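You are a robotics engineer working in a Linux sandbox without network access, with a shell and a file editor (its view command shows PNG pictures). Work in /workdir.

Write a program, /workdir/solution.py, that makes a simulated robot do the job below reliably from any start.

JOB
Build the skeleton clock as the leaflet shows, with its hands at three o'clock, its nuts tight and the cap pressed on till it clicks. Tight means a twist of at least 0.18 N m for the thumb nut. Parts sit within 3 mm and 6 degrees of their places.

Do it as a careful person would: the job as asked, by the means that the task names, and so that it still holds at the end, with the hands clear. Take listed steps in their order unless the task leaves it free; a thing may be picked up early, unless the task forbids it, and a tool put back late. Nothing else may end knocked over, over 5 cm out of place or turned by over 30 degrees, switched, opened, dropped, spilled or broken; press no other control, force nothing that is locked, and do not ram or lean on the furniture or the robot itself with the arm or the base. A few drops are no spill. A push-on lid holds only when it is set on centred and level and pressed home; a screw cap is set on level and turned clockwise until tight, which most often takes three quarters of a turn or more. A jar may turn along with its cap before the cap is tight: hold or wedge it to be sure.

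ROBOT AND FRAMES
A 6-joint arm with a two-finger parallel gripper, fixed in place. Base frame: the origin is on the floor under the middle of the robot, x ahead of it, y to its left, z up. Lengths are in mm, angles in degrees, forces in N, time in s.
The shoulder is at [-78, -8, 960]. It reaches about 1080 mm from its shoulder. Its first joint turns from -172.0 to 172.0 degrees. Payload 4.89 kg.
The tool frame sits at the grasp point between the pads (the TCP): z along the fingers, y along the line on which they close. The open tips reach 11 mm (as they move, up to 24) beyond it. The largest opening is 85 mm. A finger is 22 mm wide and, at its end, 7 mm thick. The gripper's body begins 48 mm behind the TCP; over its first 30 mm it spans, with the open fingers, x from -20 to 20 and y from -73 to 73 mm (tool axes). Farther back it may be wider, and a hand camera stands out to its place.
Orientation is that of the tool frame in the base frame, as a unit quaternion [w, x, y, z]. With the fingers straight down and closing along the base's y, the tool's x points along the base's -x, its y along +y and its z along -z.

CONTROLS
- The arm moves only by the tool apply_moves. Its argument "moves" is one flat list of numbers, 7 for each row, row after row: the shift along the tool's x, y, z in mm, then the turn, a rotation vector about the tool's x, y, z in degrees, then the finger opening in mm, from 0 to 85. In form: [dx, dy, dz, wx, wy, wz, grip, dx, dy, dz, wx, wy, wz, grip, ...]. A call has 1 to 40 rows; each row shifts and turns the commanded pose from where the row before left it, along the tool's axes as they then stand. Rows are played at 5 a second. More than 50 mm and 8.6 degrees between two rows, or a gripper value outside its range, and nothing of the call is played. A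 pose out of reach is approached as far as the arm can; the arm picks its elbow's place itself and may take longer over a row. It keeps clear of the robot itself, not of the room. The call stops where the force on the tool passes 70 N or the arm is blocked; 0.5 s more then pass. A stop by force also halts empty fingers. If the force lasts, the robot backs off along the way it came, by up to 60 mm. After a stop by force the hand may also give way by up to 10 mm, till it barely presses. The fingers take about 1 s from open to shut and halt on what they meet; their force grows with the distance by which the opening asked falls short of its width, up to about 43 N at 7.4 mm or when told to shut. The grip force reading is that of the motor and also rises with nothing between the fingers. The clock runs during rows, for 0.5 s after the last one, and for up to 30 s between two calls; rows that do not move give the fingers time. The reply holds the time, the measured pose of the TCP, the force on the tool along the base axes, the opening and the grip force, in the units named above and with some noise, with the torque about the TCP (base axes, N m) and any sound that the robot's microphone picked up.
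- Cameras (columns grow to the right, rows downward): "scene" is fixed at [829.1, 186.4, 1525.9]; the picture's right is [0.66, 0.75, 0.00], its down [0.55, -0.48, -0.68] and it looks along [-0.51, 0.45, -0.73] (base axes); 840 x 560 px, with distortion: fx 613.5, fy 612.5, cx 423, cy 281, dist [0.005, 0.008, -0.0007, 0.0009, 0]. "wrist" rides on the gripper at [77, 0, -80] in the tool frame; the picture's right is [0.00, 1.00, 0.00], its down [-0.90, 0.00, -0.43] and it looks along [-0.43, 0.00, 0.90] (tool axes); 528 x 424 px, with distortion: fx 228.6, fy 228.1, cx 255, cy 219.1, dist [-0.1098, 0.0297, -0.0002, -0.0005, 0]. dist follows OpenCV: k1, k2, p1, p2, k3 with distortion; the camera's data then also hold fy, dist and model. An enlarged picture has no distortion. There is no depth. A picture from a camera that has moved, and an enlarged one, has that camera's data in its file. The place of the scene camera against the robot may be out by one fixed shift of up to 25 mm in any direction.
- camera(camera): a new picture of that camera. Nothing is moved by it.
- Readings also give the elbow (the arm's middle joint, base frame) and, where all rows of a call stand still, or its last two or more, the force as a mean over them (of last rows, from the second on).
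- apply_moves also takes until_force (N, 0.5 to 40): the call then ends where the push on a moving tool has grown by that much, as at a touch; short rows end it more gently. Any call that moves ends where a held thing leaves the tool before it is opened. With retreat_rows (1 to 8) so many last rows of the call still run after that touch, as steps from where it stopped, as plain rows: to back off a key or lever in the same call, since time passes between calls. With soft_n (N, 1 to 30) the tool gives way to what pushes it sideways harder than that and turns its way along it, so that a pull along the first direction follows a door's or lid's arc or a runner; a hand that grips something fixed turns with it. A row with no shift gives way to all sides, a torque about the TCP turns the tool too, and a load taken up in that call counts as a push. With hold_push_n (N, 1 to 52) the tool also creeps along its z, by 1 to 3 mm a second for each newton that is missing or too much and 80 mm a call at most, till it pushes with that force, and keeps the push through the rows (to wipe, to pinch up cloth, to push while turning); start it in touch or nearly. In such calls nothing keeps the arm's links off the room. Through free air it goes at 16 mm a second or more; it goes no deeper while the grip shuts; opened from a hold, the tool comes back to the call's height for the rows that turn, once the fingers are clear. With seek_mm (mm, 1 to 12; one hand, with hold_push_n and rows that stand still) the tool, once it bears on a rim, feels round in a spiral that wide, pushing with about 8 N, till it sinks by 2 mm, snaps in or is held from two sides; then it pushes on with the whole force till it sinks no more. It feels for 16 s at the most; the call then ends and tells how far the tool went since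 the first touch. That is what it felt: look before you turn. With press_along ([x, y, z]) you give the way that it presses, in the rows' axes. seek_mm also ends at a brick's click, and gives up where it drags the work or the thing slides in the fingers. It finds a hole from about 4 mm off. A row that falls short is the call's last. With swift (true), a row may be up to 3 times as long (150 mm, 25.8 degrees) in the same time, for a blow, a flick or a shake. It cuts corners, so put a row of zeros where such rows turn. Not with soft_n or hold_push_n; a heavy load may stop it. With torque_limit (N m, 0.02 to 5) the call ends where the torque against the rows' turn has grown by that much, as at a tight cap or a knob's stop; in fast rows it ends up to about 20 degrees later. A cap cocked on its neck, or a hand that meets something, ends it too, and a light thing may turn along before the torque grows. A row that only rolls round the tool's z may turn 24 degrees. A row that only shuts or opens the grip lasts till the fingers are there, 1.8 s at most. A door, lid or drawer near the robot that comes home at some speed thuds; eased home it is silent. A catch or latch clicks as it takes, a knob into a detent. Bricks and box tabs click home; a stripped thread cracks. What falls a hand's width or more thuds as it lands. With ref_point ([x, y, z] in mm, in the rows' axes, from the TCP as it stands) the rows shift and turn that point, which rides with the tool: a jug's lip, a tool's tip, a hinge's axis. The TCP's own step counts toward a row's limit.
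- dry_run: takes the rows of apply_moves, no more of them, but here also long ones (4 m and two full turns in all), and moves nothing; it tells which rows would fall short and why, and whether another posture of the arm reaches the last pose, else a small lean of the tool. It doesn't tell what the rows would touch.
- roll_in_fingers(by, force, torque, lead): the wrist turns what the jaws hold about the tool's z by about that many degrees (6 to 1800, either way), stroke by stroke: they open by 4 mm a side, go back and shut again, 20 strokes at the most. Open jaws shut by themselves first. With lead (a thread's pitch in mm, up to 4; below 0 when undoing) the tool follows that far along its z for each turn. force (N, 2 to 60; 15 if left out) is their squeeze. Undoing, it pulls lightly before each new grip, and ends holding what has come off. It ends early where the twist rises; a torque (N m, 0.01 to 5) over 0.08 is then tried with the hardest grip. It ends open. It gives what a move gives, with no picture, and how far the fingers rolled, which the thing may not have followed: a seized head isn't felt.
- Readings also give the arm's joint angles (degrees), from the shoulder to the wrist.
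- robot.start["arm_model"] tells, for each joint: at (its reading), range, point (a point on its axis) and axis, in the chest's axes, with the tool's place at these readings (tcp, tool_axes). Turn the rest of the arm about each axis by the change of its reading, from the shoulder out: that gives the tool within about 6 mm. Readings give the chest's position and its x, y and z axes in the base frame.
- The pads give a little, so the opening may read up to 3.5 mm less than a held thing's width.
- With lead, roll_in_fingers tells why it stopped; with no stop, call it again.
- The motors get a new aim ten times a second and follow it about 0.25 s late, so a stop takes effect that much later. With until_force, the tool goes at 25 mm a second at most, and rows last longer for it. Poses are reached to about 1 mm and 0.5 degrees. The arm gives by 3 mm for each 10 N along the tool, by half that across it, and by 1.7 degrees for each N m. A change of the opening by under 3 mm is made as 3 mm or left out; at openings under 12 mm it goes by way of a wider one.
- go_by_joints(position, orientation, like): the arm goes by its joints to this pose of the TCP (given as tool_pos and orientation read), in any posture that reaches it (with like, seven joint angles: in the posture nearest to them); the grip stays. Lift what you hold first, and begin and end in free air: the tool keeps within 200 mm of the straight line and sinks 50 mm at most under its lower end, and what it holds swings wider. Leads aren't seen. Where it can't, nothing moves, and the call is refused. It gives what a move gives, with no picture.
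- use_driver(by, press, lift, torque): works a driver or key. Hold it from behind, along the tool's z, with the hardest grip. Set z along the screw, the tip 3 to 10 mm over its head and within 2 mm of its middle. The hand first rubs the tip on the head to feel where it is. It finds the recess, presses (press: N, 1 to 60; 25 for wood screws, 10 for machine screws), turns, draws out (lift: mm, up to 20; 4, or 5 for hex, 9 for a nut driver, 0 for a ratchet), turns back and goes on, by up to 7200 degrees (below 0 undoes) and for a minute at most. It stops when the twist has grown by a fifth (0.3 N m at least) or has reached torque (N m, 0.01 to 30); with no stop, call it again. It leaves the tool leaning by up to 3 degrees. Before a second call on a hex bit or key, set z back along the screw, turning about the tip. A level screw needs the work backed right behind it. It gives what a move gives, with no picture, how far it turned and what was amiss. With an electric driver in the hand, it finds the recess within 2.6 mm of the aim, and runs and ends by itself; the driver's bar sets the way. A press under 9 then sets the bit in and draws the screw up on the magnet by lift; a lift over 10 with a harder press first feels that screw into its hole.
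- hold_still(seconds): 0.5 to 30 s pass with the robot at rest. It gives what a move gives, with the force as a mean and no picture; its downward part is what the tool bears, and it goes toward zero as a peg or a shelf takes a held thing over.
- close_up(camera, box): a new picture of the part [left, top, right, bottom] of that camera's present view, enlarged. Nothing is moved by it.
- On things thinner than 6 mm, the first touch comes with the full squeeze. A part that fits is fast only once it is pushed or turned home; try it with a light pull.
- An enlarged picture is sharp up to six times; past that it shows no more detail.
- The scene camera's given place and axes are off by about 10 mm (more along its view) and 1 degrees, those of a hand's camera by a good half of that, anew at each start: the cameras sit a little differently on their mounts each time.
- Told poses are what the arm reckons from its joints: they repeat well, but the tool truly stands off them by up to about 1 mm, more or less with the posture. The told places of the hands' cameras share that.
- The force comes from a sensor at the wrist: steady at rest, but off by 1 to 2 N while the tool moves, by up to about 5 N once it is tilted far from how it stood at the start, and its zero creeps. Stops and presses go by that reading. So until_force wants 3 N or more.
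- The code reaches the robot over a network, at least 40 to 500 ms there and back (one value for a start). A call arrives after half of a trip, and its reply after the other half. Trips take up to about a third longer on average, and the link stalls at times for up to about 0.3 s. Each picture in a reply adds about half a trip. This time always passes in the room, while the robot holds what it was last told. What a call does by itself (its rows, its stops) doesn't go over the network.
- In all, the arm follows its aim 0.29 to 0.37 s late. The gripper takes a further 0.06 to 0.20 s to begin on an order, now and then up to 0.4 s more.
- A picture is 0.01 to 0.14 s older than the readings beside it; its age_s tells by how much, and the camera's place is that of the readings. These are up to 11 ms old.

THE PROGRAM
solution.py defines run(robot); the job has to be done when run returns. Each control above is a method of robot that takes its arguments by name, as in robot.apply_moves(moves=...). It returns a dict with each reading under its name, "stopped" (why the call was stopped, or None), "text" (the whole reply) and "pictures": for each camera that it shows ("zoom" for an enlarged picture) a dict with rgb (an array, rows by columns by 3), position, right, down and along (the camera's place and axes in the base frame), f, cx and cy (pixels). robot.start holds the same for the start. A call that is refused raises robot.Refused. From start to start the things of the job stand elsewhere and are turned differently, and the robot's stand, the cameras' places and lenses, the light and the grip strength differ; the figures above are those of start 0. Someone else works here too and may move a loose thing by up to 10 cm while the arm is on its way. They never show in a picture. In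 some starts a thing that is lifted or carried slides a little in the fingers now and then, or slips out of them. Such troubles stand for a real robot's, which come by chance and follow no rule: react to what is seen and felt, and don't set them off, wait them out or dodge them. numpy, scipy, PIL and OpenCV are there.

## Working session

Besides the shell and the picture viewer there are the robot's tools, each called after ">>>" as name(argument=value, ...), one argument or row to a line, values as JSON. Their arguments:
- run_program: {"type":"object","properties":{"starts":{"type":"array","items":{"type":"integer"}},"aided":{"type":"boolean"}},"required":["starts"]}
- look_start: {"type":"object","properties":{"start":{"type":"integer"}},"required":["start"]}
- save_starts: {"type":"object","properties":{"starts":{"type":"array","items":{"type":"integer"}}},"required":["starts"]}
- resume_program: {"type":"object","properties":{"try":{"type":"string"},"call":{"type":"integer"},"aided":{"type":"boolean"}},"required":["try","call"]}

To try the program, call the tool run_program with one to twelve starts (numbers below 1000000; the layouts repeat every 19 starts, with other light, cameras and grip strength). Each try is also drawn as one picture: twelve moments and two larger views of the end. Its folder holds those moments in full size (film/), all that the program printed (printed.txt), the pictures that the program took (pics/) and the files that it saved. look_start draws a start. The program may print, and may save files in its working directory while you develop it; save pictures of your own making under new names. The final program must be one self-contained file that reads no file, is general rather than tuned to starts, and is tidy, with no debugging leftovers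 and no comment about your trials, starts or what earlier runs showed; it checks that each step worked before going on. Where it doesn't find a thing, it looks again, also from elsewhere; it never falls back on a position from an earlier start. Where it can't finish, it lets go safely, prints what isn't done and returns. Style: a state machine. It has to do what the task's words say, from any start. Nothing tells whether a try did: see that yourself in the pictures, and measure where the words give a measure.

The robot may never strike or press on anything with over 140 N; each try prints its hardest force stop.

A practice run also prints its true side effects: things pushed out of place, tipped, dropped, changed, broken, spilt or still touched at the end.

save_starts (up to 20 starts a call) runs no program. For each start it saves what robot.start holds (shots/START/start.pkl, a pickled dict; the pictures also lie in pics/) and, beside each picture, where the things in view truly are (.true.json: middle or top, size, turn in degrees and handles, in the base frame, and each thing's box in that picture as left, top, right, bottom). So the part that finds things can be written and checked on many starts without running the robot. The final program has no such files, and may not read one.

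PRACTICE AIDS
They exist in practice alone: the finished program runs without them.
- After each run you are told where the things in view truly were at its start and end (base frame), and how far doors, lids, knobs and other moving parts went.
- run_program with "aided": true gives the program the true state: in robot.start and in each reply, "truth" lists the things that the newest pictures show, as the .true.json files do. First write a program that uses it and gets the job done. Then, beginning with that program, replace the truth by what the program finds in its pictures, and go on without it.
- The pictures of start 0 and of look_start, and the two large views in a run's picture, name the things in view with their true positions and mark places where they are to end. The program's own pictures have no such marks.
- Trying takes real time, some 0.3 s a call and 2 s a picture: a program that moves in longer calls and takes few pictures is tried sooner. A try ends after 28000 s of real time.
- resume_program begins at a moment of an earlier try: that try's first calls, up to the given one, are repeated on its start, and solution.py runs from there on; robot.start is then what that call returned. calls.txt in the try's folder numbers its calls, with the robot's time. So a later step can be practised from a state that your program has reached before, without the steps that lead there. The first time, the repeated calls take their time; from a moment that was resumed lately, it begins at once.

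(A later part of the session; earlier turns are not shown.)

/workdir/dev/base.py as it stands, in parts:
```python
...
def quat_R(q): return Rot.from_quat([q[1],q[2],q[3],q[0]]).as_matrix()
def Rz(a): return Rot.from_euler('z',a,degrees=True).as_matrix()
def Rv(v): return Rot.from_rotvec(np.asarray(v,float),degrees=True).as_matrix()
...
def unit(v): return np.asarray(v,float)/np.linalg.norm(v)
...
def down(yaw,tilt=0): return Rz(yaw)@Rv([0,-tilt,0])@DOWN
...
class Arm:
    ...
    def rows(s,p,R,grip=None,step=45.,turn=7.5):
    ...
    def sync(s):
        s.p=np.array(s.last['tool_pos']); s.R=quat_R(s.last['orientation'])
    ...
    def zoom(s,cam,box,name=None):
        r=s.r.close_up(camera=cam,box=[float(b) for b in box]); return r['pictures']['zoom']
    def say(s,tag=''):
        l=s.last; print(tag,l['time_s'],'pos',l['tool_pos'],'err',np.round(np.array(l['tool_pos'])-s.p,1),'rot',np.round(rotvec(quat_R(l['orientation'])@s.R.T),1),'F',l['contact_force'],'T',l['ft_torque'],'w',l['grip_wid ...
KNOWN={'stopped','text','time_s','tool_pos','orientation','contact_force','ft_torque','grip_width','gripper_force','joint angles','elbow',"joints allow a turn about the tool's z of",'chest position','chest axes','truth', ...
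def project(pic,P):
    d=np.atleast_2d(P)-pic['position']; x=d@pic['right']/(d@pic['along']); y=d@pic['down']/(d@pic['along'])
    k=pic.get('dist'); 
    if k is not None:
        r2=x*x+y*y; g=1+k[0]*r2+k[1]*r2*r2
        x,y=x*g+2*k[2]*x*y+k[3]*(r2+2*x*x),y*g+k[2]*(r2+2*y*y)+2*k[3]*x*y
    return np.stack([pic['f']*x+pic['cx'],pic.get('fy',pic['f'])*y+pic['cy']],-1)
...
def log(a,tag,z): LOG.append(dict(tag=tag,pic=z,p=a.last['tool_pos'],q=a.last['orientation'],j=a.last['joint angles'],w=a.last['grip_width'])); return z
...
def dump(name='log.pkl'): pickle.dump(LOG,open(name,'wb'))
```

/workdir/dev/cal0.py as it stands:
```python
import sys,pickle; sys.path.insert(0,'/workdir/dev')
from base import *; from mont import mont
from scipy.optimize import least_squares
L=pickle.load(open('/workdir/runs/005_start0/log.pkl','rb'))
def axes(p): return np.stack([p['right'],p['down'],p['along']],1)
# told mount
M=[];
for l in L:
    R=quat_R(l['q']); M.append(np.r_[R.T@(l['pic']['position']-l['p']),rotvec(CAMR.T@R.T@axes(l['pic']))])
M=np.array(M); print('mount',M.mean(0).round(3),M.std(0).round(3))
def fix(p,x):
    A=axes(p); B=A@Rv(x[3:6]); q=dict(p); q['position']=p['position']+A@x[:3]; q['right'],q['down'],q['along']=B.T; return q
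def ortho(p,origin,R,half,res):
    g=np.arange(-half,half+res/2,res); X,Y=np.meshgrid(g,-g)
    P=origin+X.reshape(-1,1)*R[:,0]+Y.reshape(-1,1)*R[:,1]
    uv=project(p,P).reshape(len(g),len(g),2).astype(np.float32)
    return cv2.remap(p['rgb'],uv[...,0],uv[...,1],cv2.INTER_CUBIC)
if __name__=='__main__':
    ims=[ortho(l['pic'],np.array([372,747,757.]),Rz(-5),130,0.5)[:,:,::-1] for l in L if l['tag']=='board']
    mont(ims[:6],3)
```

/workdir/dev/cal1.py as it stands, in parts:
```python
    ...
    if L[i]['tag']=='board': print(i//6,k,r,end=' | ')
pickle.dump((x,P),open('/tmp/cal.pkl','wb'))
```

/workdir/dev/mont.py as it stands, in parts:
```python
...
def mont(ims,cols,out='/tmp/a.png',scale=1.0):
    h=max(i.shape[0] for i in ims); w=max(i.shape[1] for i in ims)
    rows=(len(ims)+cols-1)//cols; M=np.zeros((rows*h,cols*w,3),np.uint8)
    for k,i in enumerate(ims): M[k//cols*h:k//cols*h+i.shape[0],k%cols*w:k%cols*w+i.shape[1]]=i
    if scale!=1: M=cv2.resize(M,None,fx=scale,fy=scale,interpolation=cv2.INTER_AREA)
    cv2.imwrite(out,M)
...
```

```bash
cd /workdir; cat > dev/geo.py <<'EOF'
import sys; sys.path.insert(0,'/workdir/dev')
from cal0 import *
np.set_printoptions(suppress=True,linewidth=200,precision=2)
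x,SP=pickle.load(open('/tmp/cal.pkl','rb'))
V=[fix(l['pic'],x) for l in L]
for v in V: v['f32']=cv2.GaussianBlur(np.sqrt(v['rgb'].astype(np.float32))*16,(0,0),0.8)
def edges(v,P,T,rng):
    u=project(v,P); t=project(v,P+0.05*T)-u; t/=np.linalg.norm(t,axis=1)[:,None]; n=np.stack([t[:,1],-t[:,0]],1)
    s=np.arange(-rng-1,rng+2.); g=(u[:,None]+s[None,:,None]*n[:,None]).astype(np.float32)
    im=cv2.remap(v['f32'],g[...,0],g[...,1],cv2.INTER_LINEAR,borderMode=cv2.BORDER_REPLICATE)
    d=np.linalg.norm(im[:,2:]-im[:,:-2],axis=2); k=np.clip((d*np.exp(-0.5*(s[1:-1]/rng)**2)).argmax(1),1,d.shape[1]-2); i=np.arange(len(u))
    a,b,c=d[i,k-1],d[i,k],d[i,k+1]; off=s[1:-1][k]+np.clip(0.5*(a-c)/np.minimum(a-2*b+c,-1e-3),-1,1)
    ok=(b>6)&(u[:,0]>3)&(u[:,0]<524)&(u[:,1]>3)&(u[:,1]<420)
    return u+off[:,None]*n,n,ok
def fit(model,y,views,rngs=(10,6,4,3,2)):
    y=np.array(y,float)
    for r in rngs:
        P,T=model(y); E=[edges(V[i],P,T,r) for i in views]
        def res(z):
            P,_=model(z); return np.concatenate([(((project(V[i],P)-e)*n).sum(1))[ok] for i,(e,n,ok) in zip(views,E)])
        s=least_squares(res,y,loss='cauchy',f_scale=max(0.4,r/4)); y=s.x
    return y,np.median(abs(s.fun))
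def circ(c,r,n=40,R=np.eye(3)):
    a=np.arange(n)*2*np.pi/n; u=np.stack([np.cos(a),np.sin(a),0*a],1)@R.T; t=np.stack([-np.sin(a),np.cos(a),0*a],1)@R.T
    return np.asarray(c)+r*u,t
def cat(*m): return np.vstack([a for a,b in m]),np.vstack([b for a,b in m])
def draw(model,y,views):
    out=[]
    for i in views:
        im=V[i]['rgb'][:,:,::-1].copy()
        for u in project(V[i],model(y)[0]):
            if abs(u).max()<2000: cv2.circle(im,(int(u[0]*16),int(u[1]*16)),12,(255,0,255),-1,cv2.LINE_AA,4)
        out.append(im)
    return out
def ray(v,u): return unit((u[0]-v['cx'])/v['f']*v['right']+(u[1]-v['cy'])/v['f']*v['down']+v['along'])
def tri(obs):
    A=np.zeros((3,3));b=np.zeros(3)
    for i,u in obs:
        d=ray(V[i],u); M=np.eye(3)-np.outer(d,d); A+=M; b+=M@V[i]['position']
    return np.linalg.solve(A,b)
def onz(i,u,z):
    d=ray(V[i],u); return V[i]['position']+d*(z-V[i]['position'][2])/d[2]
def cell(k,pts): return [(k+j,(p[0]%528,p[1]%425)) for j,p in enumerate(pts)]
if __name__=='__main__':
    ims=[]
    one=lambda y:circ(y[:3],y[3])
    H={}
    for name,k,pts in (('copper',48,[(281,235),(805,221),(1331,222)]),('steel',51,[(278,657),(805,663),(1332,663)]),('brass',54,[(280,1083),(805,1098),(1331,1098)]),
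        ('bell',60,[(280,235),(805,235),(1331,229)]),('minute',63,[(184,716),(705,674),(1444,633)]),('nut',69,[(296,1091),(817,1073),(1334,1071)]),('dial',72,[(272,1489),(798,1482),(1321,1483)])):
        c=tri(cell(k,pts)); y,e=fit(one,np.r_[c,3.3],[k,k+1,k+2],(5,4,3,2)); print(name,'hole',y,e); H[name]=y
    for name,k,u in (('copper',48,(298,132)),('steel',51,(219,581-425)),('brass',54,(252,987-850))):
        c=H[name]; q=onz(k,u,c[2]-12)-c[:3]
        def m(y): return cat(*[circ([y[0]+y[3]*np.cos(y[4]+j*2*np.pi/5),y[1]+y[3]*np.sin(y[4]+j*2*np.pi/5),y[2]],y[5]) for j in range(5)])
        y,e=fit(m,[c[0],c[1],c[2]-12,np.hypot(*q[:2]),np.arctan2(q[1],q[0]),5],[k,k+1,k+2]); print(name,'wheel',y,np.degrees(y[4]),e,'drop',c[2]-y[2]); ims+=draw(m,y,[k,k+1,k+2])
        for zz,rr in ((y[2],np.arange(21,28,0.25)),(c[2],np.arange(5,10,0.25))):
            a=np.arange(720)*np.pi/360; P=np.stack([c[0]+rr[:,None]*np.cos(a),c[1]+rr[:,None]*np.sin(a),zz+0*rr[:,None]*a],-1); uv=project(V[k],P.reshape(-1,3)).reshape(len(rr),720,2).astype(np.float32)
            im=cv2.remap(V[k]['f32'],uv[...,0],uv[...,1],cv2.INTER_LINEAR); F=np.abs(np.fft.rfft(im,axis=1)).sum(2)/360; F[:,:10]=0; n=F.max(0).argmax(); print('   teeth',n,'radii',rr[F[:,n]>0.35*F[:,n].max()][[0,-1]])
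    c=H['minute']; print('hub',fit(one,[c[0],c[1],c[2],8],[63,64,65]))
    c=H['nut']; print('nut',fit(one,[c[0],c[1],c[2],12.2],[69,70,71]))
    c=H['bell']; print('bell',fit(one,[c[0],c[1],740,28],[60]))
    c=tri(cell(57,[(290,1518),(809,1507),(1341,1505)])); y,e=fit(one,np.r_[c,4],[57,58,59]); print('cap top',y,e); print('cap sh',fit(one,[y[0],y[1],y[2]-3,7.5],[57,58,59]))
    mont(ims,3)
EOF
python3 dev/geo.py
```

```text
mount [ 7.6706e+01 -4.7700e-01 -7.9363e+01 -8.1000e-02  3.5000e-02  7.0000e-03] [1.056 0.978 0.267 0.07  0.06  0.05 ]
copper hole [179.77 698.72 755.19   3.26] 0.4180733699185953
steel hole [151.   780.75 775.95   3.16] 0.6411009632576913
brass hole [169.03 870.73 769.1    3.18] 0.300884159314565
bell hole [ 45.46 670.83 760.13   3.46] 0.41196954891904747
minute hole [174.11 595.09 749.11   3.21] 0.1406631406915915
nut hole [613.72 645.34 753.24   3.28] 0.6937253655075668
dial hole [594.97 503.94 757.47   3.11] 0.1821757442840377
copper wheel [179.8  698.69 743.15  16.5   -0.7    5.36] -40.270016960065405 0.4753959431347378 drop 12.04613806475811
   teeth 44 radii [24.25 26.  ]
   teeth 13 radii [7.  8.5]
steel wheel [150.93 780.57 763.91  16.53   0.19   5.36] 11.115905968747391 0.3508316779480642 drop 12.044439784344945
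   teeth 10 radii [21.   21.75]
   teeth 14 radii [7.25 8.75]
brass wheel [169.09 870.68 757.06  16.5    0.12   5.35] 7.158066047407302 0.42332176330519 drop 12.038256674725403
   teeth 48 radii [26.25 27.75]
   teeth 14 radii [7.25 8.75]
hub (array([174.11, 595.08, 749.01,   7.98]), np.float64(0.235430358252866))
nut (array([613.65, 645.53, 753.19,  12.98]), np.float64(1.3376010285072166))
bell (array([ 49.19, 670.48, 893.79,   2.19]), np.float64(0.1489401709287252))
cap top [118.85 708.84 754.26   3.99] 0.5048709038356185
cap sh (array([118.85, 708.88, 750.17,   7.47]), np.float64(0.6645132756429946))
```

```bash
cd /workdir; cat > dev/geo2.py <<'EOF'
import sys; sys.path.insert(0,'/workdir/dev')
from geo import *
ex=unit(SP[1]+SP[3]-SP[0]-SP[2]); ey=unit(SP[0]+SP[1]-SP[2]-SP[3]); ez=unit(np.cross(ex,ey)); ey=np.cross(ez,ex); Rb=np.stack([ex,ey,ez],1); O=SP.mean(0)
print(np.degrees(np.arctan2(ex[1],ex[0])),ez,O)
views=[i for i in range(42) if L[i]['tag']!='boardfull']
def vis(P): return [i for i in views if (lambda u:20<u[0]<508 and 20<u[1]<405)(project(V[i],P)[0])]
loc=lambda y:circ(O+Rb@y[:3],y[3],24,Rb)
ims=[]
def go(name,y0,rn=(6,4,3,2),show=0):
    vs=vis(O+Rb@np.array(y0[:3])); y,e=fit(loc,y0,vs,rn); print(name,y,round(e,2),len(vs)); 
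    if show: ims.extend(draw(loc,y,[i for i in vs if L[i]['tag']!='board'][:show]))
    return y
t=lambda *o: print((tri(o)-O)@Rb)
# pixel picks from the rectified board views
Rb5=Rz(-5)
def pick(*o):
    obs=[]
    for k,(px,py) in o:
        P=np.array([372,747,757.])+Rb5@[(px%521)*0.5-130,130-(py%521)*0.5,0]; obs.append((6*k+1,project(L[6*k+1]['pic'],P)[0]))
    return list((tri(obs)-O)@Rb)
go('pinA',pick((0,(226,398)),(2,(1256,409)),(3,(249,919)),(4,(764,932)))+[1.6],show=3)
go('pinB',pick((0,(295,369)),(2,(1319,380)),(3,(326,890)),(4,(835,907)))+[1.6])
go('arbor',pick((0,(257,297)),(2,(1196,308)),(3,(372,815)),(5,(1259,864)))+[1.6])
go('pillarL',pick((0,(71,300)),(3,(105,819)),(4,(612,841)),(5,(1108,841)))+[8.5],show=3)
go('pillarR',pick((0,(440,302)),(2,(1461,313)),(4,(984,843)),(5,(1478,844)))+[8.5])
go('pillarB',pick((0,(258,64)),(2,(1277,70)),(3,(293,578)),(5,(1296,604)))+[7.5],show=3)
go('studL',pick((0,(55,299)),(3,(109,818)),(4,(598,852)),(5,(1076,849)))+[2.])
go('studR',pick((0,(456,301)),(2,(1457,312)),(4,(1008,854)),(5,(1486,851)))+[2.])
go('studB',pick((0,(257,49)),(2,(1263,54)),(3,(307,561)),(5,(1288,592)))+[2.])
def seg(a,b,n=20):
    a,b=np.array(a,float),np.array(b,float); s=(np.arange(n)+0.5)[:,None]/n; return a+s*(b-a),np.tile(unit(b-a),(n,1))
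def plate(y):
    P,T=cat(seg([-y[0],-y[1],y[3]],[y[0],-y[1],y[3]]),seg([-y[0],y[2],y[3]],[y[0],y[2],y[3]]),seg([-y[0],-y[1],y[3]],[-y[0],y[2],y[3]]),seg([y[0],-y[1],y[3]],[y[0],y[2],y[3]])); return O+P@Rb.T,T@Rb.T
print('plate',fit(plate,[92,67,67,-1.5],views,(4,3,2)))
mont(ims,3)
o=ortho(V[7],O+Rb@[0,35,-2],Rb,135,0.3)[:,:,::-1].copy()
cv2.imwrite('/tmp/b.png',o)
EOF
python3 dev/geo2.py
```

```text
mount [ 7.6706e+01 -4.7700e-01 -7.9363e+01 -8.1000e-02  3.5000e-02  7.0000e-03] [1.056 0.978 0.267 0.07  0.06  0.05 ]
-5.152967348877347 [0. 0. 1.] [369.14 703.63 759.63]
pinA [-13.68 -25.97  17.18   1.63] 0.19 13
pinB [ 18.03 -11.16  24.27   1.61] 0.16 14
arbor [ 0.02 19.99 78.69  1.57] 0.23 14
pillarL [-82.96  20.22  29.78   7.8 ] 0.56 14
pillarR [83.04 20.23 29.47  7.74] 0.49 12
pillarB [ -0.02 128.25  27.66   6.89] 0.52 11
studL [-83.05  20.11  49.36   2.  ] 0.38 14
studR [83.01 20.02 49.5   2.  ] 0.31 14
studB [  0.22 128.58  39.3    2.57] 0.84 11
plate (array([93.11, 67.61, 67.62, -2.14]), np.float64(0.24817942543543842))
```

View /tmp/a.png

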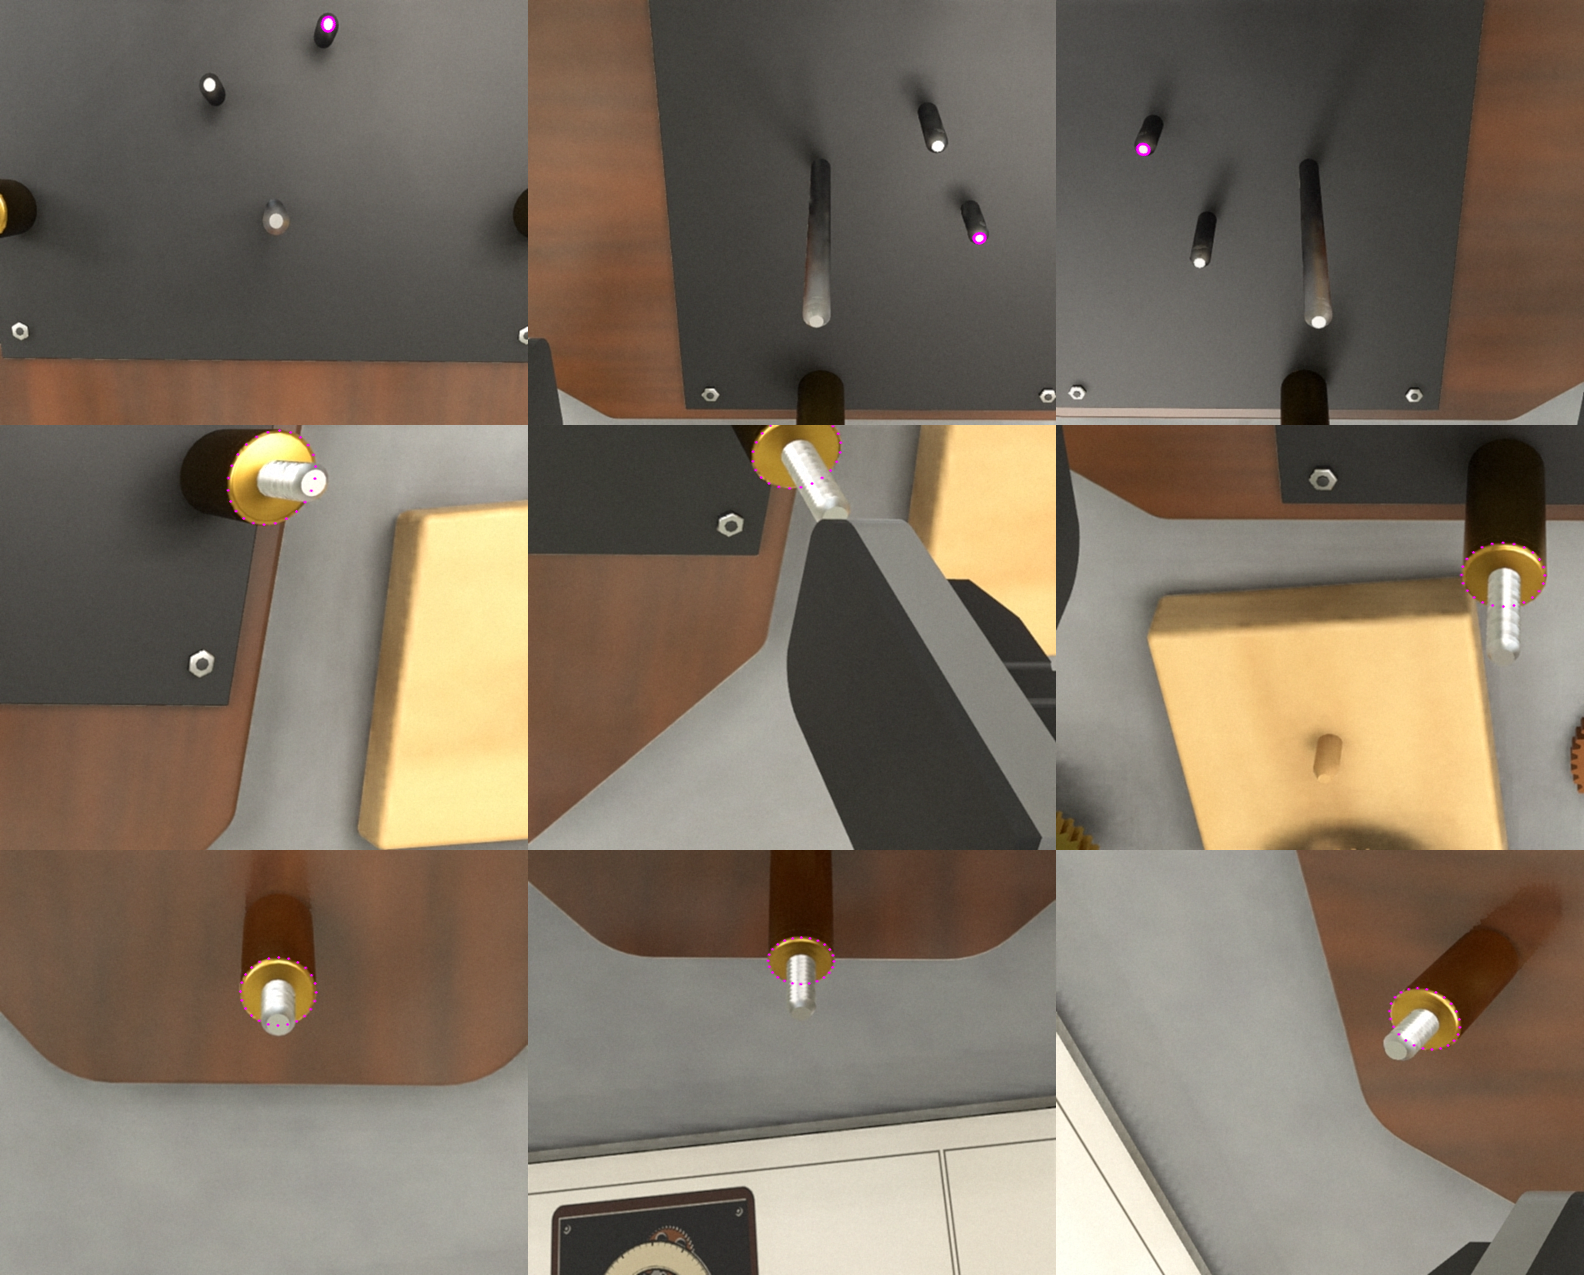

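```bash
cd /workdir; cat > dev/geo3.py <<'EOF'
import sys; sys.path.insert(0,'/workdir/dev')
from geo import *
def seg(a,b,n=20):
    a,b=np.array(a,float),np.array(b,float); s=(np.arange(n)+0.5)[:,None]/n; return a+s*(b-a),np.tile(unit(b-a),(n,1))
hub=np.array([594.97,503.94,757.47])
h9=tri(cell(72,[(213,1302),(740,1324),(1298,1577)])); h3=tri(cell(72,[(304,1625),(833,1581),(1367,1320)])); red=tri(cell(72,[(363,1458),(892,1435),(1227,1441)]))
ex=unit(h3-h9); ey=red-(h3+h9)/2; ey=unit(ey-ex*(ey@ex)); R0=np.stack([ex,ey,np.cross(ex,ey)],1); print(R0,np.linalg.norm(h3-h9),(hub-(h3+h9)/2)@R0,(red-hub)@R0)
def dial(y):
    R=R0@Rv(y[3:6]); ro,ri,zr,zb,hw,hl,hx,hr,rh=y[6:]
    P,T=cat(circ([0,0,0],3.2,20),circ([0,0,0],rh,30),circ([0,0,zr],ro,80),circ([0,0,zr],ri,60),circ([hx,0,zb],hr,20),circ([-hx,0,zb],hr,20),
      *[seg([s*66,t*hw,zb],[s*hl,t*hw,zb],10) for s in(1,-1) for t in (1,-1)],*[seg([s*hl,-hw,zb],[s*hl,hw,zb],10) for s in (1,-1)],*[seg([s*14,t*hw,zb],[s*36,t*hw,zb],10) for s in(1,-1) for t in (1,-1)])
    return y[:3]+P@R.T,T@R.T
y,e=fit(dial,np.r_[hub,0,0,0,62,39,-7,-10,11,95,83,3.5,10],[72,73,74]); print(y,e); ims=draw(dial,y,[72,73,74])
R=R0@Rv(y[3:6]); ims.append(ortho(V[72],y[:3]+R@[0,0,y[8]],R,66,0.25)[52:477,:528,::-1])
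# hands
for k,c,tip,half in ((63,np.array([174.11,595.09,749.11]),(403,584-425),60),(66,onz(66,(212,166),749.1),(376,322),42)):
    zt=741
    if k==63: tp=tri(cell(63,[(403,583),(934,548),(1186,599)])); print('tip',tp)
    t=onz(k,tip,zt)-c; a=np.degrees(np.arctan2(t[1],t[0])); print(k,'len',np.hypot(*t[:2]),a)
    o=ortho(V[k],np.r_[c[:2],zt]+Rz(a)@[25,0,0],Rz(a),33,0.125).astype(float)
    blue=o[...,2]-o[...,1]>2
    blue=cv2.morphologyEx(blue.astype(np.uint8),cv2.MORPH_OPEN,np.ones((3,3)))
    print([(round(-8+j*0.125,1),blue[:,j].sum()*0.125/2) for j in range(128,529,12)])
    ims.append(o[52:477,:528,::-1].astype(np.uint8))
# bridge
c=onz(76,(807-528,626-425),757.15); a=onz(75,(475,628-425),757.15)-c; a=np.degrees(np.arctan2(a[1],a[0]))
def br(y):
    R=Rz(y[2]); hw,hx,r0,r1=y[3:]
    P,T=cat(circ([0,0,0],r0,20),circ([hx,0,0],r1,20),circ([-hx,0,0],r1,20),seg([-80,hw,0],[80,hw,0]),seg([-80,-hw,0],[80,-hw,0])); return np.r_[y[:2],757.15]+P@R.T,T@R.T
print('bridge',fit(br,[c[0],c[1],a,13,83,3.3,3.5],[75,76],(4,3,2)))
# bell: silhouettes of trial profile
c=np.array([45.46,670.83,739.15])
def bell(y): return cat(*[circ(c+[0,0,z],r,60) for r,z in ((28,0),(28,4),(26,9),(22,14),(15,18.5))])
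ims+=draw(bell,0,[60,61,62])
mont(ims,3)
EOF
python3 dev/geo3.py
```

```text
mount [ 7.6706e+01 -4.7700e-01 -7.9363e+01 -8.1000e-02  3.5000e-02  7.0000e-03] [1.056 0.978 0.267 0.07  0.06  0.05 ]
[[-0.98 -0.21 -0.01]
 [ 0.2  -0.96 -0.21]
 [ 0.03 -0.21  0.98]] 166.0831916122124 [ 0.12  0.42 10.95] [  0.27  57.68 -10.95]
[594.98 503.98 757.52  -2.47   0.    -0.01  62.01  38.87  -8.79 -11.08  11.04  95.03  83.07   3.38  10.12] 0.2076629174078613
tip [173.26 539.03 740.24]
63 len 56.44522619530431 -90.94549408139875
[(8.0, np.float64(2.1875)), (9.5, np.float64(2.0)), (11.0, np.float64(2.0)), (12.5, np.float64(1.875)), (14.0, np.float64(1.9375)), (15.5, np.float64(2.0)), (17.0, np.float64(1.9375)), (18.5, np.float64(1.8125)), (20.0, np.float64(1.8125)), (21.5, np.float64(1.8125)), (23.0, np.float64(1.6875)), (24.5, np.float64(1.6875)), (26.0, np.float64(1.5625)), (27.5, np.float64(1.5)), (29.0, np.float64(1.5625)), (30.5, np.float64(1.375)), (32.0, np.float64(1.375)), (33.5, np.float64(1.5625)), (35.0, np.float64(1.875)), (36.5, np.float64(2.1875)), (38.0, np.float64(2.625)), (39.5, np.float64(2.9375)), (41.0, np.float64(2.8125)), (42.5, np.float64(2.5625)), (44.0, np.float64(2.375)), (45.5, np.float64(2.125)), (47.0, np.float64(1.875)), (48.5, np.float64(1.6875)), (50.0, np.float64(1.4375)), (51.5, np.float64(1.1875)), (53.0, np.float64(1.0)), (54.5, np.float64(0.75)), (56.0, np.float64(0.375)), (57.5, np.float64(0.0))]
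66 len 38.13422705064268 -160.2180218969093
[(8.0, np.float64(1.8125)), (9.5, np.float64(0.0)), (11.0, np.float64(0.5625)), (12.5, np.float64(1.3125)), (14.0, np.float64(1.5625)), (15.5, np.float64(1.625)), (17.0, np.float64(1.5)), (18.5, np.float64(1.5625)), (20.0, np.float64(1.5)), (21.5, np.float64(1.5)), (23.0, np.float64(2.0625)), (24.5, np.float64(3.5)), (26.0, np.float64(4.9375)), (27.5, np.float64(5.125)), (29.0, np.float64(4.5)), (30.5, np.float64(3.8125)), (32.0, np.float64(3.1875)), (33.5, np.float64(2.5)), (35.0, np.float64(1.875)), (36.5, np.float64(1.1875)), (38.0, np.float64(0.4375)), (39.5, np.float64(0.0)), (41.0, np.float64(0.0)), (42.5, np.float64(0.0)), (44.0, np.float64(0.0)), (45.5, np.float64(0.0)), (47.0, np.float64(0.0)), (48.5, np.float64(0.0)), (50.0, np.float64(0.0)), (51.5, np.float64(0.0)), (53.0, np.float64(0.0)), (54.5, np.float64(0.0)), (56.0, np.float64(0.0)), (57.5, np.float64(0.0))]
bridge (array([618.56, 791.14, 155.46,  13.06,  82.72,   3.47,   3.34]), np.float64(0.20794522530766762))
```

View /tmp/a.png

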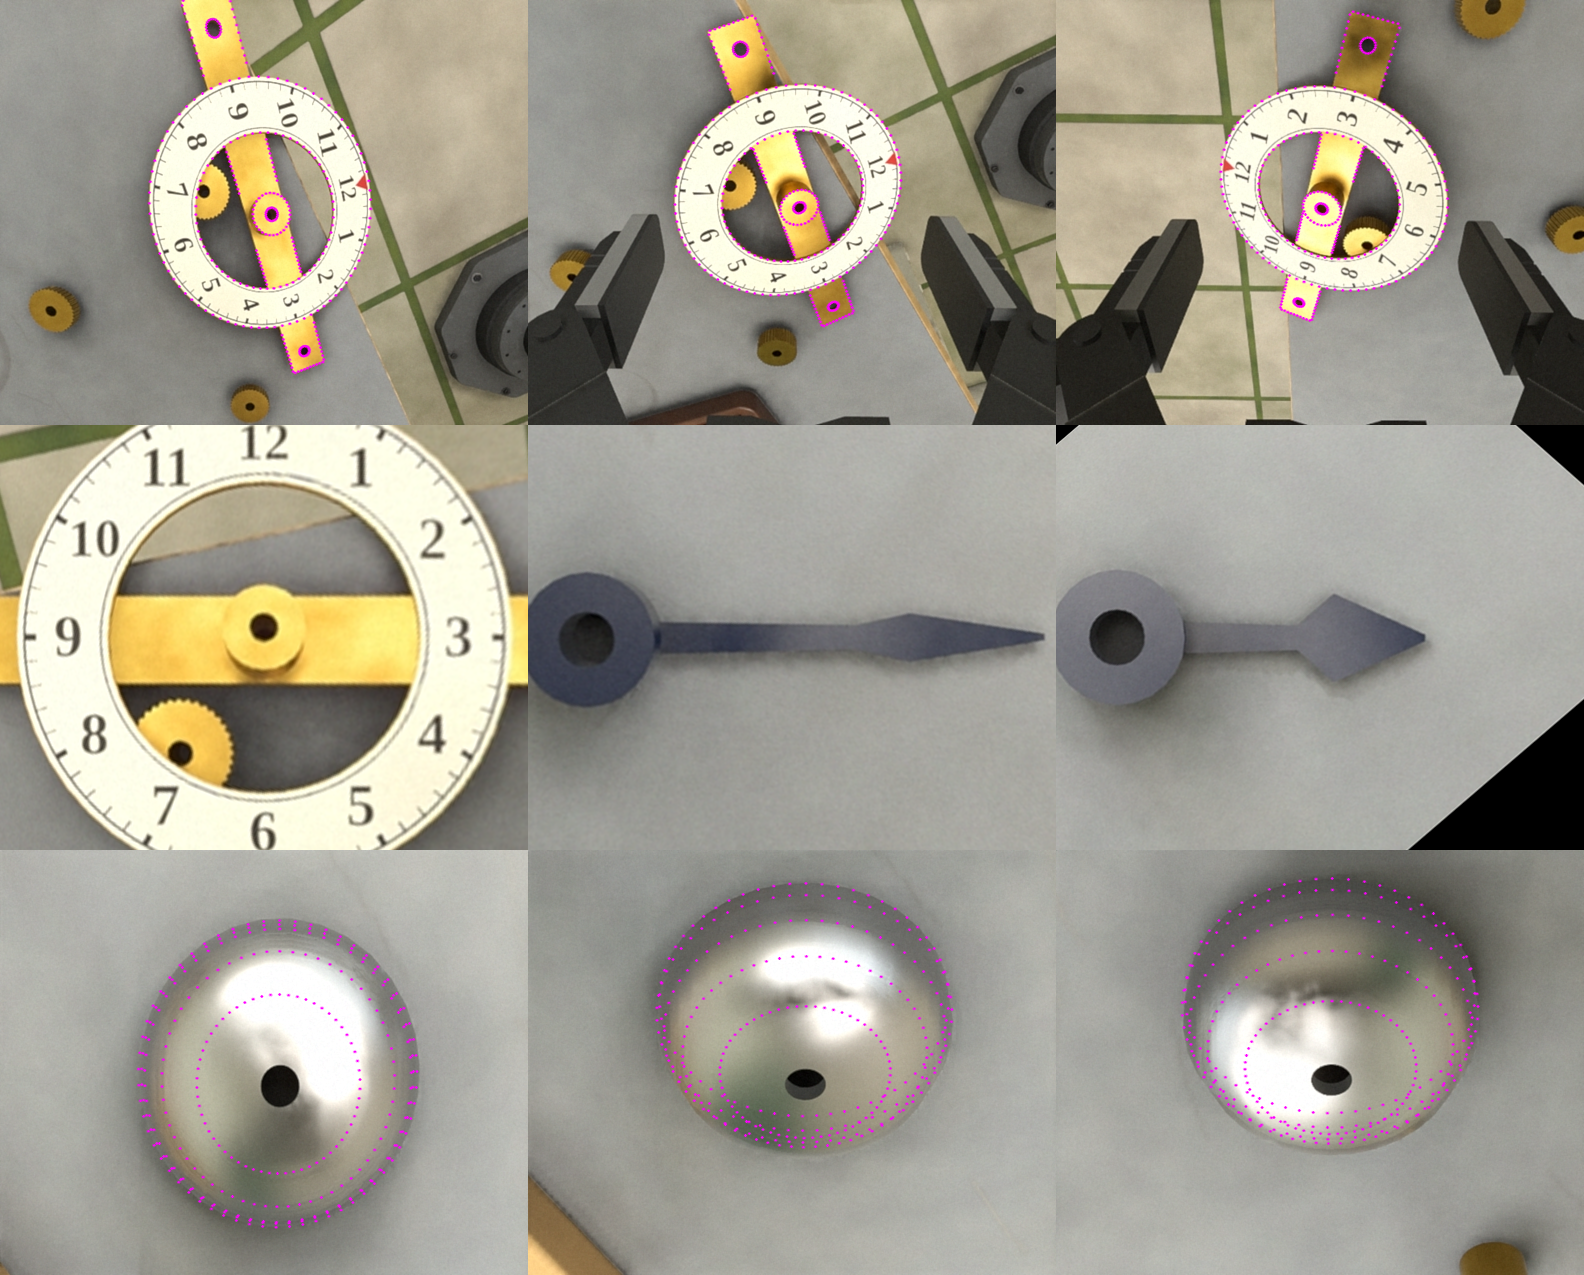

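```bash
cd /workdir; python3 - <<'EOF'
import json,sys; sys.path.insert(0,'dev')
from base import *
for s in range(19):
    t=json.load(open(f'shots/{s}/pics/000_scene.true.json'))['things']; b=t[0]; R=Rz(b['yaw']); O=np.array(b['centre'])+R@[0,-23.5,0]
    r=lambda p:int(np.hypot(p[0]-60,p[1]))
    az=np.degrees(np.arctan2(O[1],O[0]-60))
    print(s,'az',int(az),'rel yaw',int((b['yaw']-az+180)%360-180),'arbor',r(O),'A,B',r(O+R@[-13.7,-46,0]),r(O+R@[18,-31,0]),'L,R,bell',r(O+R@[-83,0,0]),r(O+R@[83,0,0]),r(O+R@[0,108,0]),'| far:',[(x['name'],r(x['centre']),int((x['yaw']-np.degrees(np.arctan2(x['centre'][1],x['centre'][0]-60))+90)%180-90)) for x in t[1:] if r(x['centre'])>895])
EOF
cat > dev/e3.py <<'EOF'
def run(robot):
    a=Arm(robot)
    a.go([380,570,900],down(60)); a.say()
    def rel(rows,**kw):
        p0=np.array(a.last['tool_pos']); a.last=robot.apply_moves(moves=[float(x) for r in rows for x in r],**kw); l=a.last
        R=quat_R(l['orientation']); print(rows[0],len(rows),kw,'->',np.round(R.T@(np.array(l['tool_pos'])-p0),1),l['time_s'],l['tool_pos'],l['orientation'],l['contact_force'],l['grip_width'],l['gripper_force'],l['stopped'],{k:v for k,v in l.items() if k not in KNOWN}); a.sync()
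    def still():
        l=robot.hold_still(seconds=0.5); a.last=l; print('   still',l['time_s'],l['tool_pos'],l['orientation'],l['contact_force']); a.sync()
    still();still()
    for d in (0.2,0.2,0.2,0.5,-0.5,1,-1,2,-2,5,-5,20,-20):
        rel([[d,0,0,0,0,0,85]])
    for d in (0.3,0.3,0.3,1,-1,10,-10,40,-40):
        rel([[0,0,d,0,0,0,85]]); still()
    for d in (0.3,0.3,1,-1,8,-8): rel([[0,0,0,0,0,d,85]])
    r=robot.close_up(camera='scene',box=[270,120,480,330])
    for g in (85,66,45,30,20,0):
        a.go([380,570,772],down(60),grip=g,wait=4); a.say()
        rel([[0,0,0.6,0,0,0,g]]*40,until_force=3); still()
        if g==0:
            print(a.last['text'])
            for k in range(4): rel([[0,0,1,0,0,0,g]]); still()
        rel([[0,0,-10,0,0,0,g]])
    a.go([400,570,860],down(60),grip=20,wait=3)
    for yaw in (50,140,-40):
        a.go([400,570,860],down(yaw),wait=1)
        pic=robot.start['pictures']['scene']; u=project(pic,np.array([400,570,930.]))[0]; log(a,'tool',a.zoom('scene',[u[0]-120,u[1]-80,u[0]+120,u[1]+80]))
    a.go([400,570,860],down(-40),grip=85,wait=5);log(a,'tool',a.zoom('scene',[u[0]-120,u[1]-80,u[0]+120,u[1]+80]))
    dump()
EOF
cat dev/base.py dev/e3.py > solution.py
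```

```text
0 az 66 rel yaw -71 arbor 787 A,B 739 763 L,R,bell 765 816 890 | far: [('steel bridge', 968, -78)]
1 az 27 rel yaw -64 arbor 750 A,B 703 731 L,R,bell 719 790 849 | far: [('clock dial', 964, 42)]
2 az 23 rel yaw -63 arbor 769 A,B 722 750 L,R,bell 735 810 867 | far: []
3 az 65 rel yaw -64 arbor 710 A,B 663 691 L,R,bell 679 750 809 | far: [('steel bridge', 897, -34), ('clock dial', 1041, -84)]
4 az 25 rel yaw -162 arbor 872 A,B 872 846 L,R,bell 951 793 911 | far: [('clock dial', 979, 73), ('clock bell', 910, 75), ('thumb nut', 913, 69)]
5 az 28 rel yaw 108 arbor 721 A,B 769 745 L,R,bell 752 699 620 | far: [('clock dial', 973, -37)]
6 az 23 rel yaw -150 arbor 839 A,B 830 808 L,R,bell 912 768 897 | far: [('clock dial', 1015, -34)]
7 az 67 rel yaw -74 arbor 773 A,B 725 748 L,R,bell 754 799 877 | far: [('clock dial', 918, 16), ('thumb nut', 911, -39)]
8 az 31 rel yaw -79 arbor 800 A,B 752 773 L,R,bell 789 819 906 | far: [('steel gear', 928, -34), ('steel bridge', 897, -56), ('clock dial', 1022, 24), ('thumb nut', 908, 80)]
9 az 22 rel yaw -61 arbor 710 A,B 663 692 L,R,bell 675 753 807 | far: [('clock dial', 953, 78)]
10 az 30 rel yaw -68 arbor 860 A,B 812 838 L,R,bell 832 894 961 | far: [('steel gear', 932, 73), ('steel bridge', 913, -36), ('clock dial', 1032, -6)]
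11 az 27 rel yaw -80 arbor 792 A,B 744 764 L,R,bell 783 809 899 | far: [('clock dial', 956, 65)]
12 az 29 rel yaw -73 arbor 817 A,B 769 793 L,R,bell 798 845 921 | far: [('clock dial', 1004, -64)]
13 az 60 rel yaw -58 arbor 806 A,B 759 789 L,R,bell 766 852 900 | far: [('steel gear', 915, -42), ('brass gear', 915, -32), ('steel bridge', 975, -42), ('thumb nut', 989, -86)]
14 az 18 rel yaw 110 arbor 792 A,B 840 816 L,R,bell 826 767 693 | far: [('clock dial', 1009, 62)]
15 az 23 rel yaw -74 arbor 787 A,B 739 762 L,R,bell 768 813 891 | far: [('clock dial', 974, 40)]
16 az 23 rel yaw -71 arbor 641 A,B 593 618 L,R,bell 619 672 744 | far: [('clock dial', 938, 36)]
17 az 78 rel yaw 116 arbor 886 A,B 933 906 L,R,bell 926 852 791 | far: [('copper gear', 936, -72), ('clock dial', 1013, -59)]
18 az 16 rel yaw -55 arbor 776 A,B 730 761 L,R,bell 732 825 867 | far: [('steel bridge', 912, -38), ('clock dial', 1062, -25)]
```

>>> run_program(
  starts=[0],
)

```text
start 0: the program ran to its end; ended at 141 s after 82 calls; force stops 0; side effects: none; picture: runs/006_start0/film.png
truly, at the start (base frame, mm): clock backboard middle [372.0, 747.0, 790.0], turned -5.0 degrees; copper gear middle [179.0, 698.0, 748.0], turned 32.0 degrees; steel gear middle [150.0, 780.0, 765.0], turned -133.0 degrees; brass gear middle [168.0, 870.0, 755.0], turned -65.0 degrees; steel bridge middle [618.0, 791.0, 755.0], turned -24.0 degrees; clock dial middle [594.0, 505.0, 752.0], turned 168.0 degrees; hour hand middle [275.0, 554.0, 745.0], turned 110.0 degrees; minute hand middle [173.0, 570.0, 745.0], turned 179.0 degrees; clock bell middle [45.0, 670.0, 750.0], turned -22.0 degrees; thumb nut middle [496.0, 573.0, 747.0], turned -10.0 degrees; thumb nut middle [620.0, 530.0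, 748.0], turned -24.0 degrees; thumb nut middle [613.0, 645.0, 747.0], turned -91.0 degrees; brass cap middle [118.0, 708.0, 747.0], turned 170.0 degrees
truly, at the end (base frame, mm): clock backboard middle [372.0, 747.0, 790.0], turned -5.0 degrees; copper gear middle [179.0, 698.0, 748.0], turned 32.0 degrees; brass gear middle [168.0, 870.0, 755.0], turned -65.0 degrees; steel bridge middle [618.0, 791.0, 755.0], turned -24.0 degrees; clock dial middle [594.0, 505.0, 752.0], turned 168.0 degrees; hour hand middle [275.0, 554.0, 745.0], turned 110.0 degrees; minute hand middle [173.0, 570.0, 745.0], turned 179.0 degrees; thumb nut middle [496.0, 573.0, 747.0], turned -10.0 degrees; thumb nut middle [620.0, 530.0, 748.0], turned -24.0 degrees; thumb nut middle [613.0, 645.0, 747.0], turned -91.0 degrees; brass cap middle [118.0, 708.0, 747.0], turned 170.0 degrees; peg board middle [117.0, 780.0, 752.0], turned 0.0 degrees; dial rest middle [651.0, 864.0, 746.0], turned -24.0 degrees
 on the tool changed by as much as was asked; the commanded pose now lies on the row's line, as far along as the tool got"}
   still 102.6 [379.5, 569.9, 764.1] [0.002, -0.499, 0.867, 0.001] [-0.8, -0.4, 0.9]
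[0, 0, -10, 0, 0, 0, 20] 1 {} -> [-0.  -0.1 -9.9] 103.8 [379.6, 569.8, 774.0] [0.002, -0.499, 0.867, 0.001] [-0.4, 0.0, 0.1] 20.4 0.0 None {}
 105.7 pos [379.7, 570.2, 771.8] err [-0.3  0.2 -0.2] rot [-0.2  0.3  0.3] F [-0.1, -0.1, -0.4] T [0.02, -0.02, 0.01] w 0.0 31.5 None {'mean force': [-0.12, -0.27, -0.29]}
[0, 0, 0.6, 0, 0, 0, 0] 40 {'until_force': 3} -> [-0.4 -1.   7.9] 109.9 [380.7, 570.0, 763.9] [-0.003, -0.502, 0.865, 0.0] [-0.6, -0.5, 1.2] 0.0 30.9 stopped in row 17: the force on the tool changed by as much as was asked; the commanded pose now lies on the row's line, as far along as the tool got {'stopped in row 17': "the force on the tool changed by as much as was asked; the commanded pose now lies on the row's line, as far along as the tool got"}
   still 111.2 [380.7, 570.1, 763.9] [-0.003, -0.502, 0.865, 0.0] [-0.9, -0.2, 0.9]
time_s: 111.2
tool_pos: [380.7, 570.1, 763.9]
orientation: [-0.003, -0.502, 0.865, 0.0]
contact_force: [-0.9, -0.2, 0.9]
mean force: [-0.92, -0.3, 0.88]
ft_torque: [0.03, -0.11, 0.01]
grip_width: 0.0
gripper_force: 30.7
joint angles: [48.8, 39.4, 0.0, 96.7, 135.7, 90.0, -11.5]
elbow: [232.0, 206.9, 1289.1]
chest position: [-0.1, -0.2, 959.9]
chest axes: [[1.0, 0.0, 0.0], [0.0, 1.0, 0.0], [0.0, 0.0, 1.0]]
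[0, 0, 1, 0, 0, 0, 0] 1 {} -> [0.  0.1 0. ] 112.4 [380.6, 570.1, 763.9] [-0.003, -0.502, 0.865, 0.0] [-1.2, -0.7, 3.5] 0.0 31.5 None {}
   still 113.7 [380.6, 570.1, 763.9] [-0.003, -0.502, 0.865, 0.0] [-1.4, -0.8, 3.2]
[0, 0, 1, 0, 0, 0, 0] 1 {} -> [ 0.1 -0.   0. ] 114.8 [380.6, 570.0, 763.9] [-0.002, -0.502, 0.865, 0.0] [-1.8, -1.5, 5.5] 0.0 30.9 None {}
   still 116.1 [380.6, 570.0, 763.9] [-0.002, -0.502, 0.865, 0.0] [-1.7, -1.4, 5.8]
[0, 0, 1, 0, 0, 0, 0] 1 {} -> [-0.  -0.   0.1] 117.3 [380.6, 570.0, 763.8] [-0.002, -0.502, 0.865, 0.0] [-2.2, -2.1, 8.0] 0.0 31.8 None {}
   still 118.6 [380.6, 570.0, 763.8] [-0.002, -0.502, 0.865, 0.0] [-2.4, -1.9, 7.9]
[0, 0, 1, 0, 0, 0, 0] 1 {} -> [0. 0. 0.] 119.8 [380.6, 570.0, 763.8] [-0.001, -0.502, 0.865, 0.0] [-2.7, -2.5, 10.2] 0.0 31.3 None {}
   still 121.1 [380.6, 570.0, 763.8] [-0.001, -0.502, 0.865, 0.0] [-2.5, -2.8, 10.3]
[0, 0, -10, 0, 0, 0, 0] 1 {} -> [ 0.   0.  -5.9] 122.2 [380.6, 570.0, 769.7] [-0.003, -0.502, 0.865, -0.001] [-1.1, -0.4, 0.7] 0.0 31.1 None {}
```

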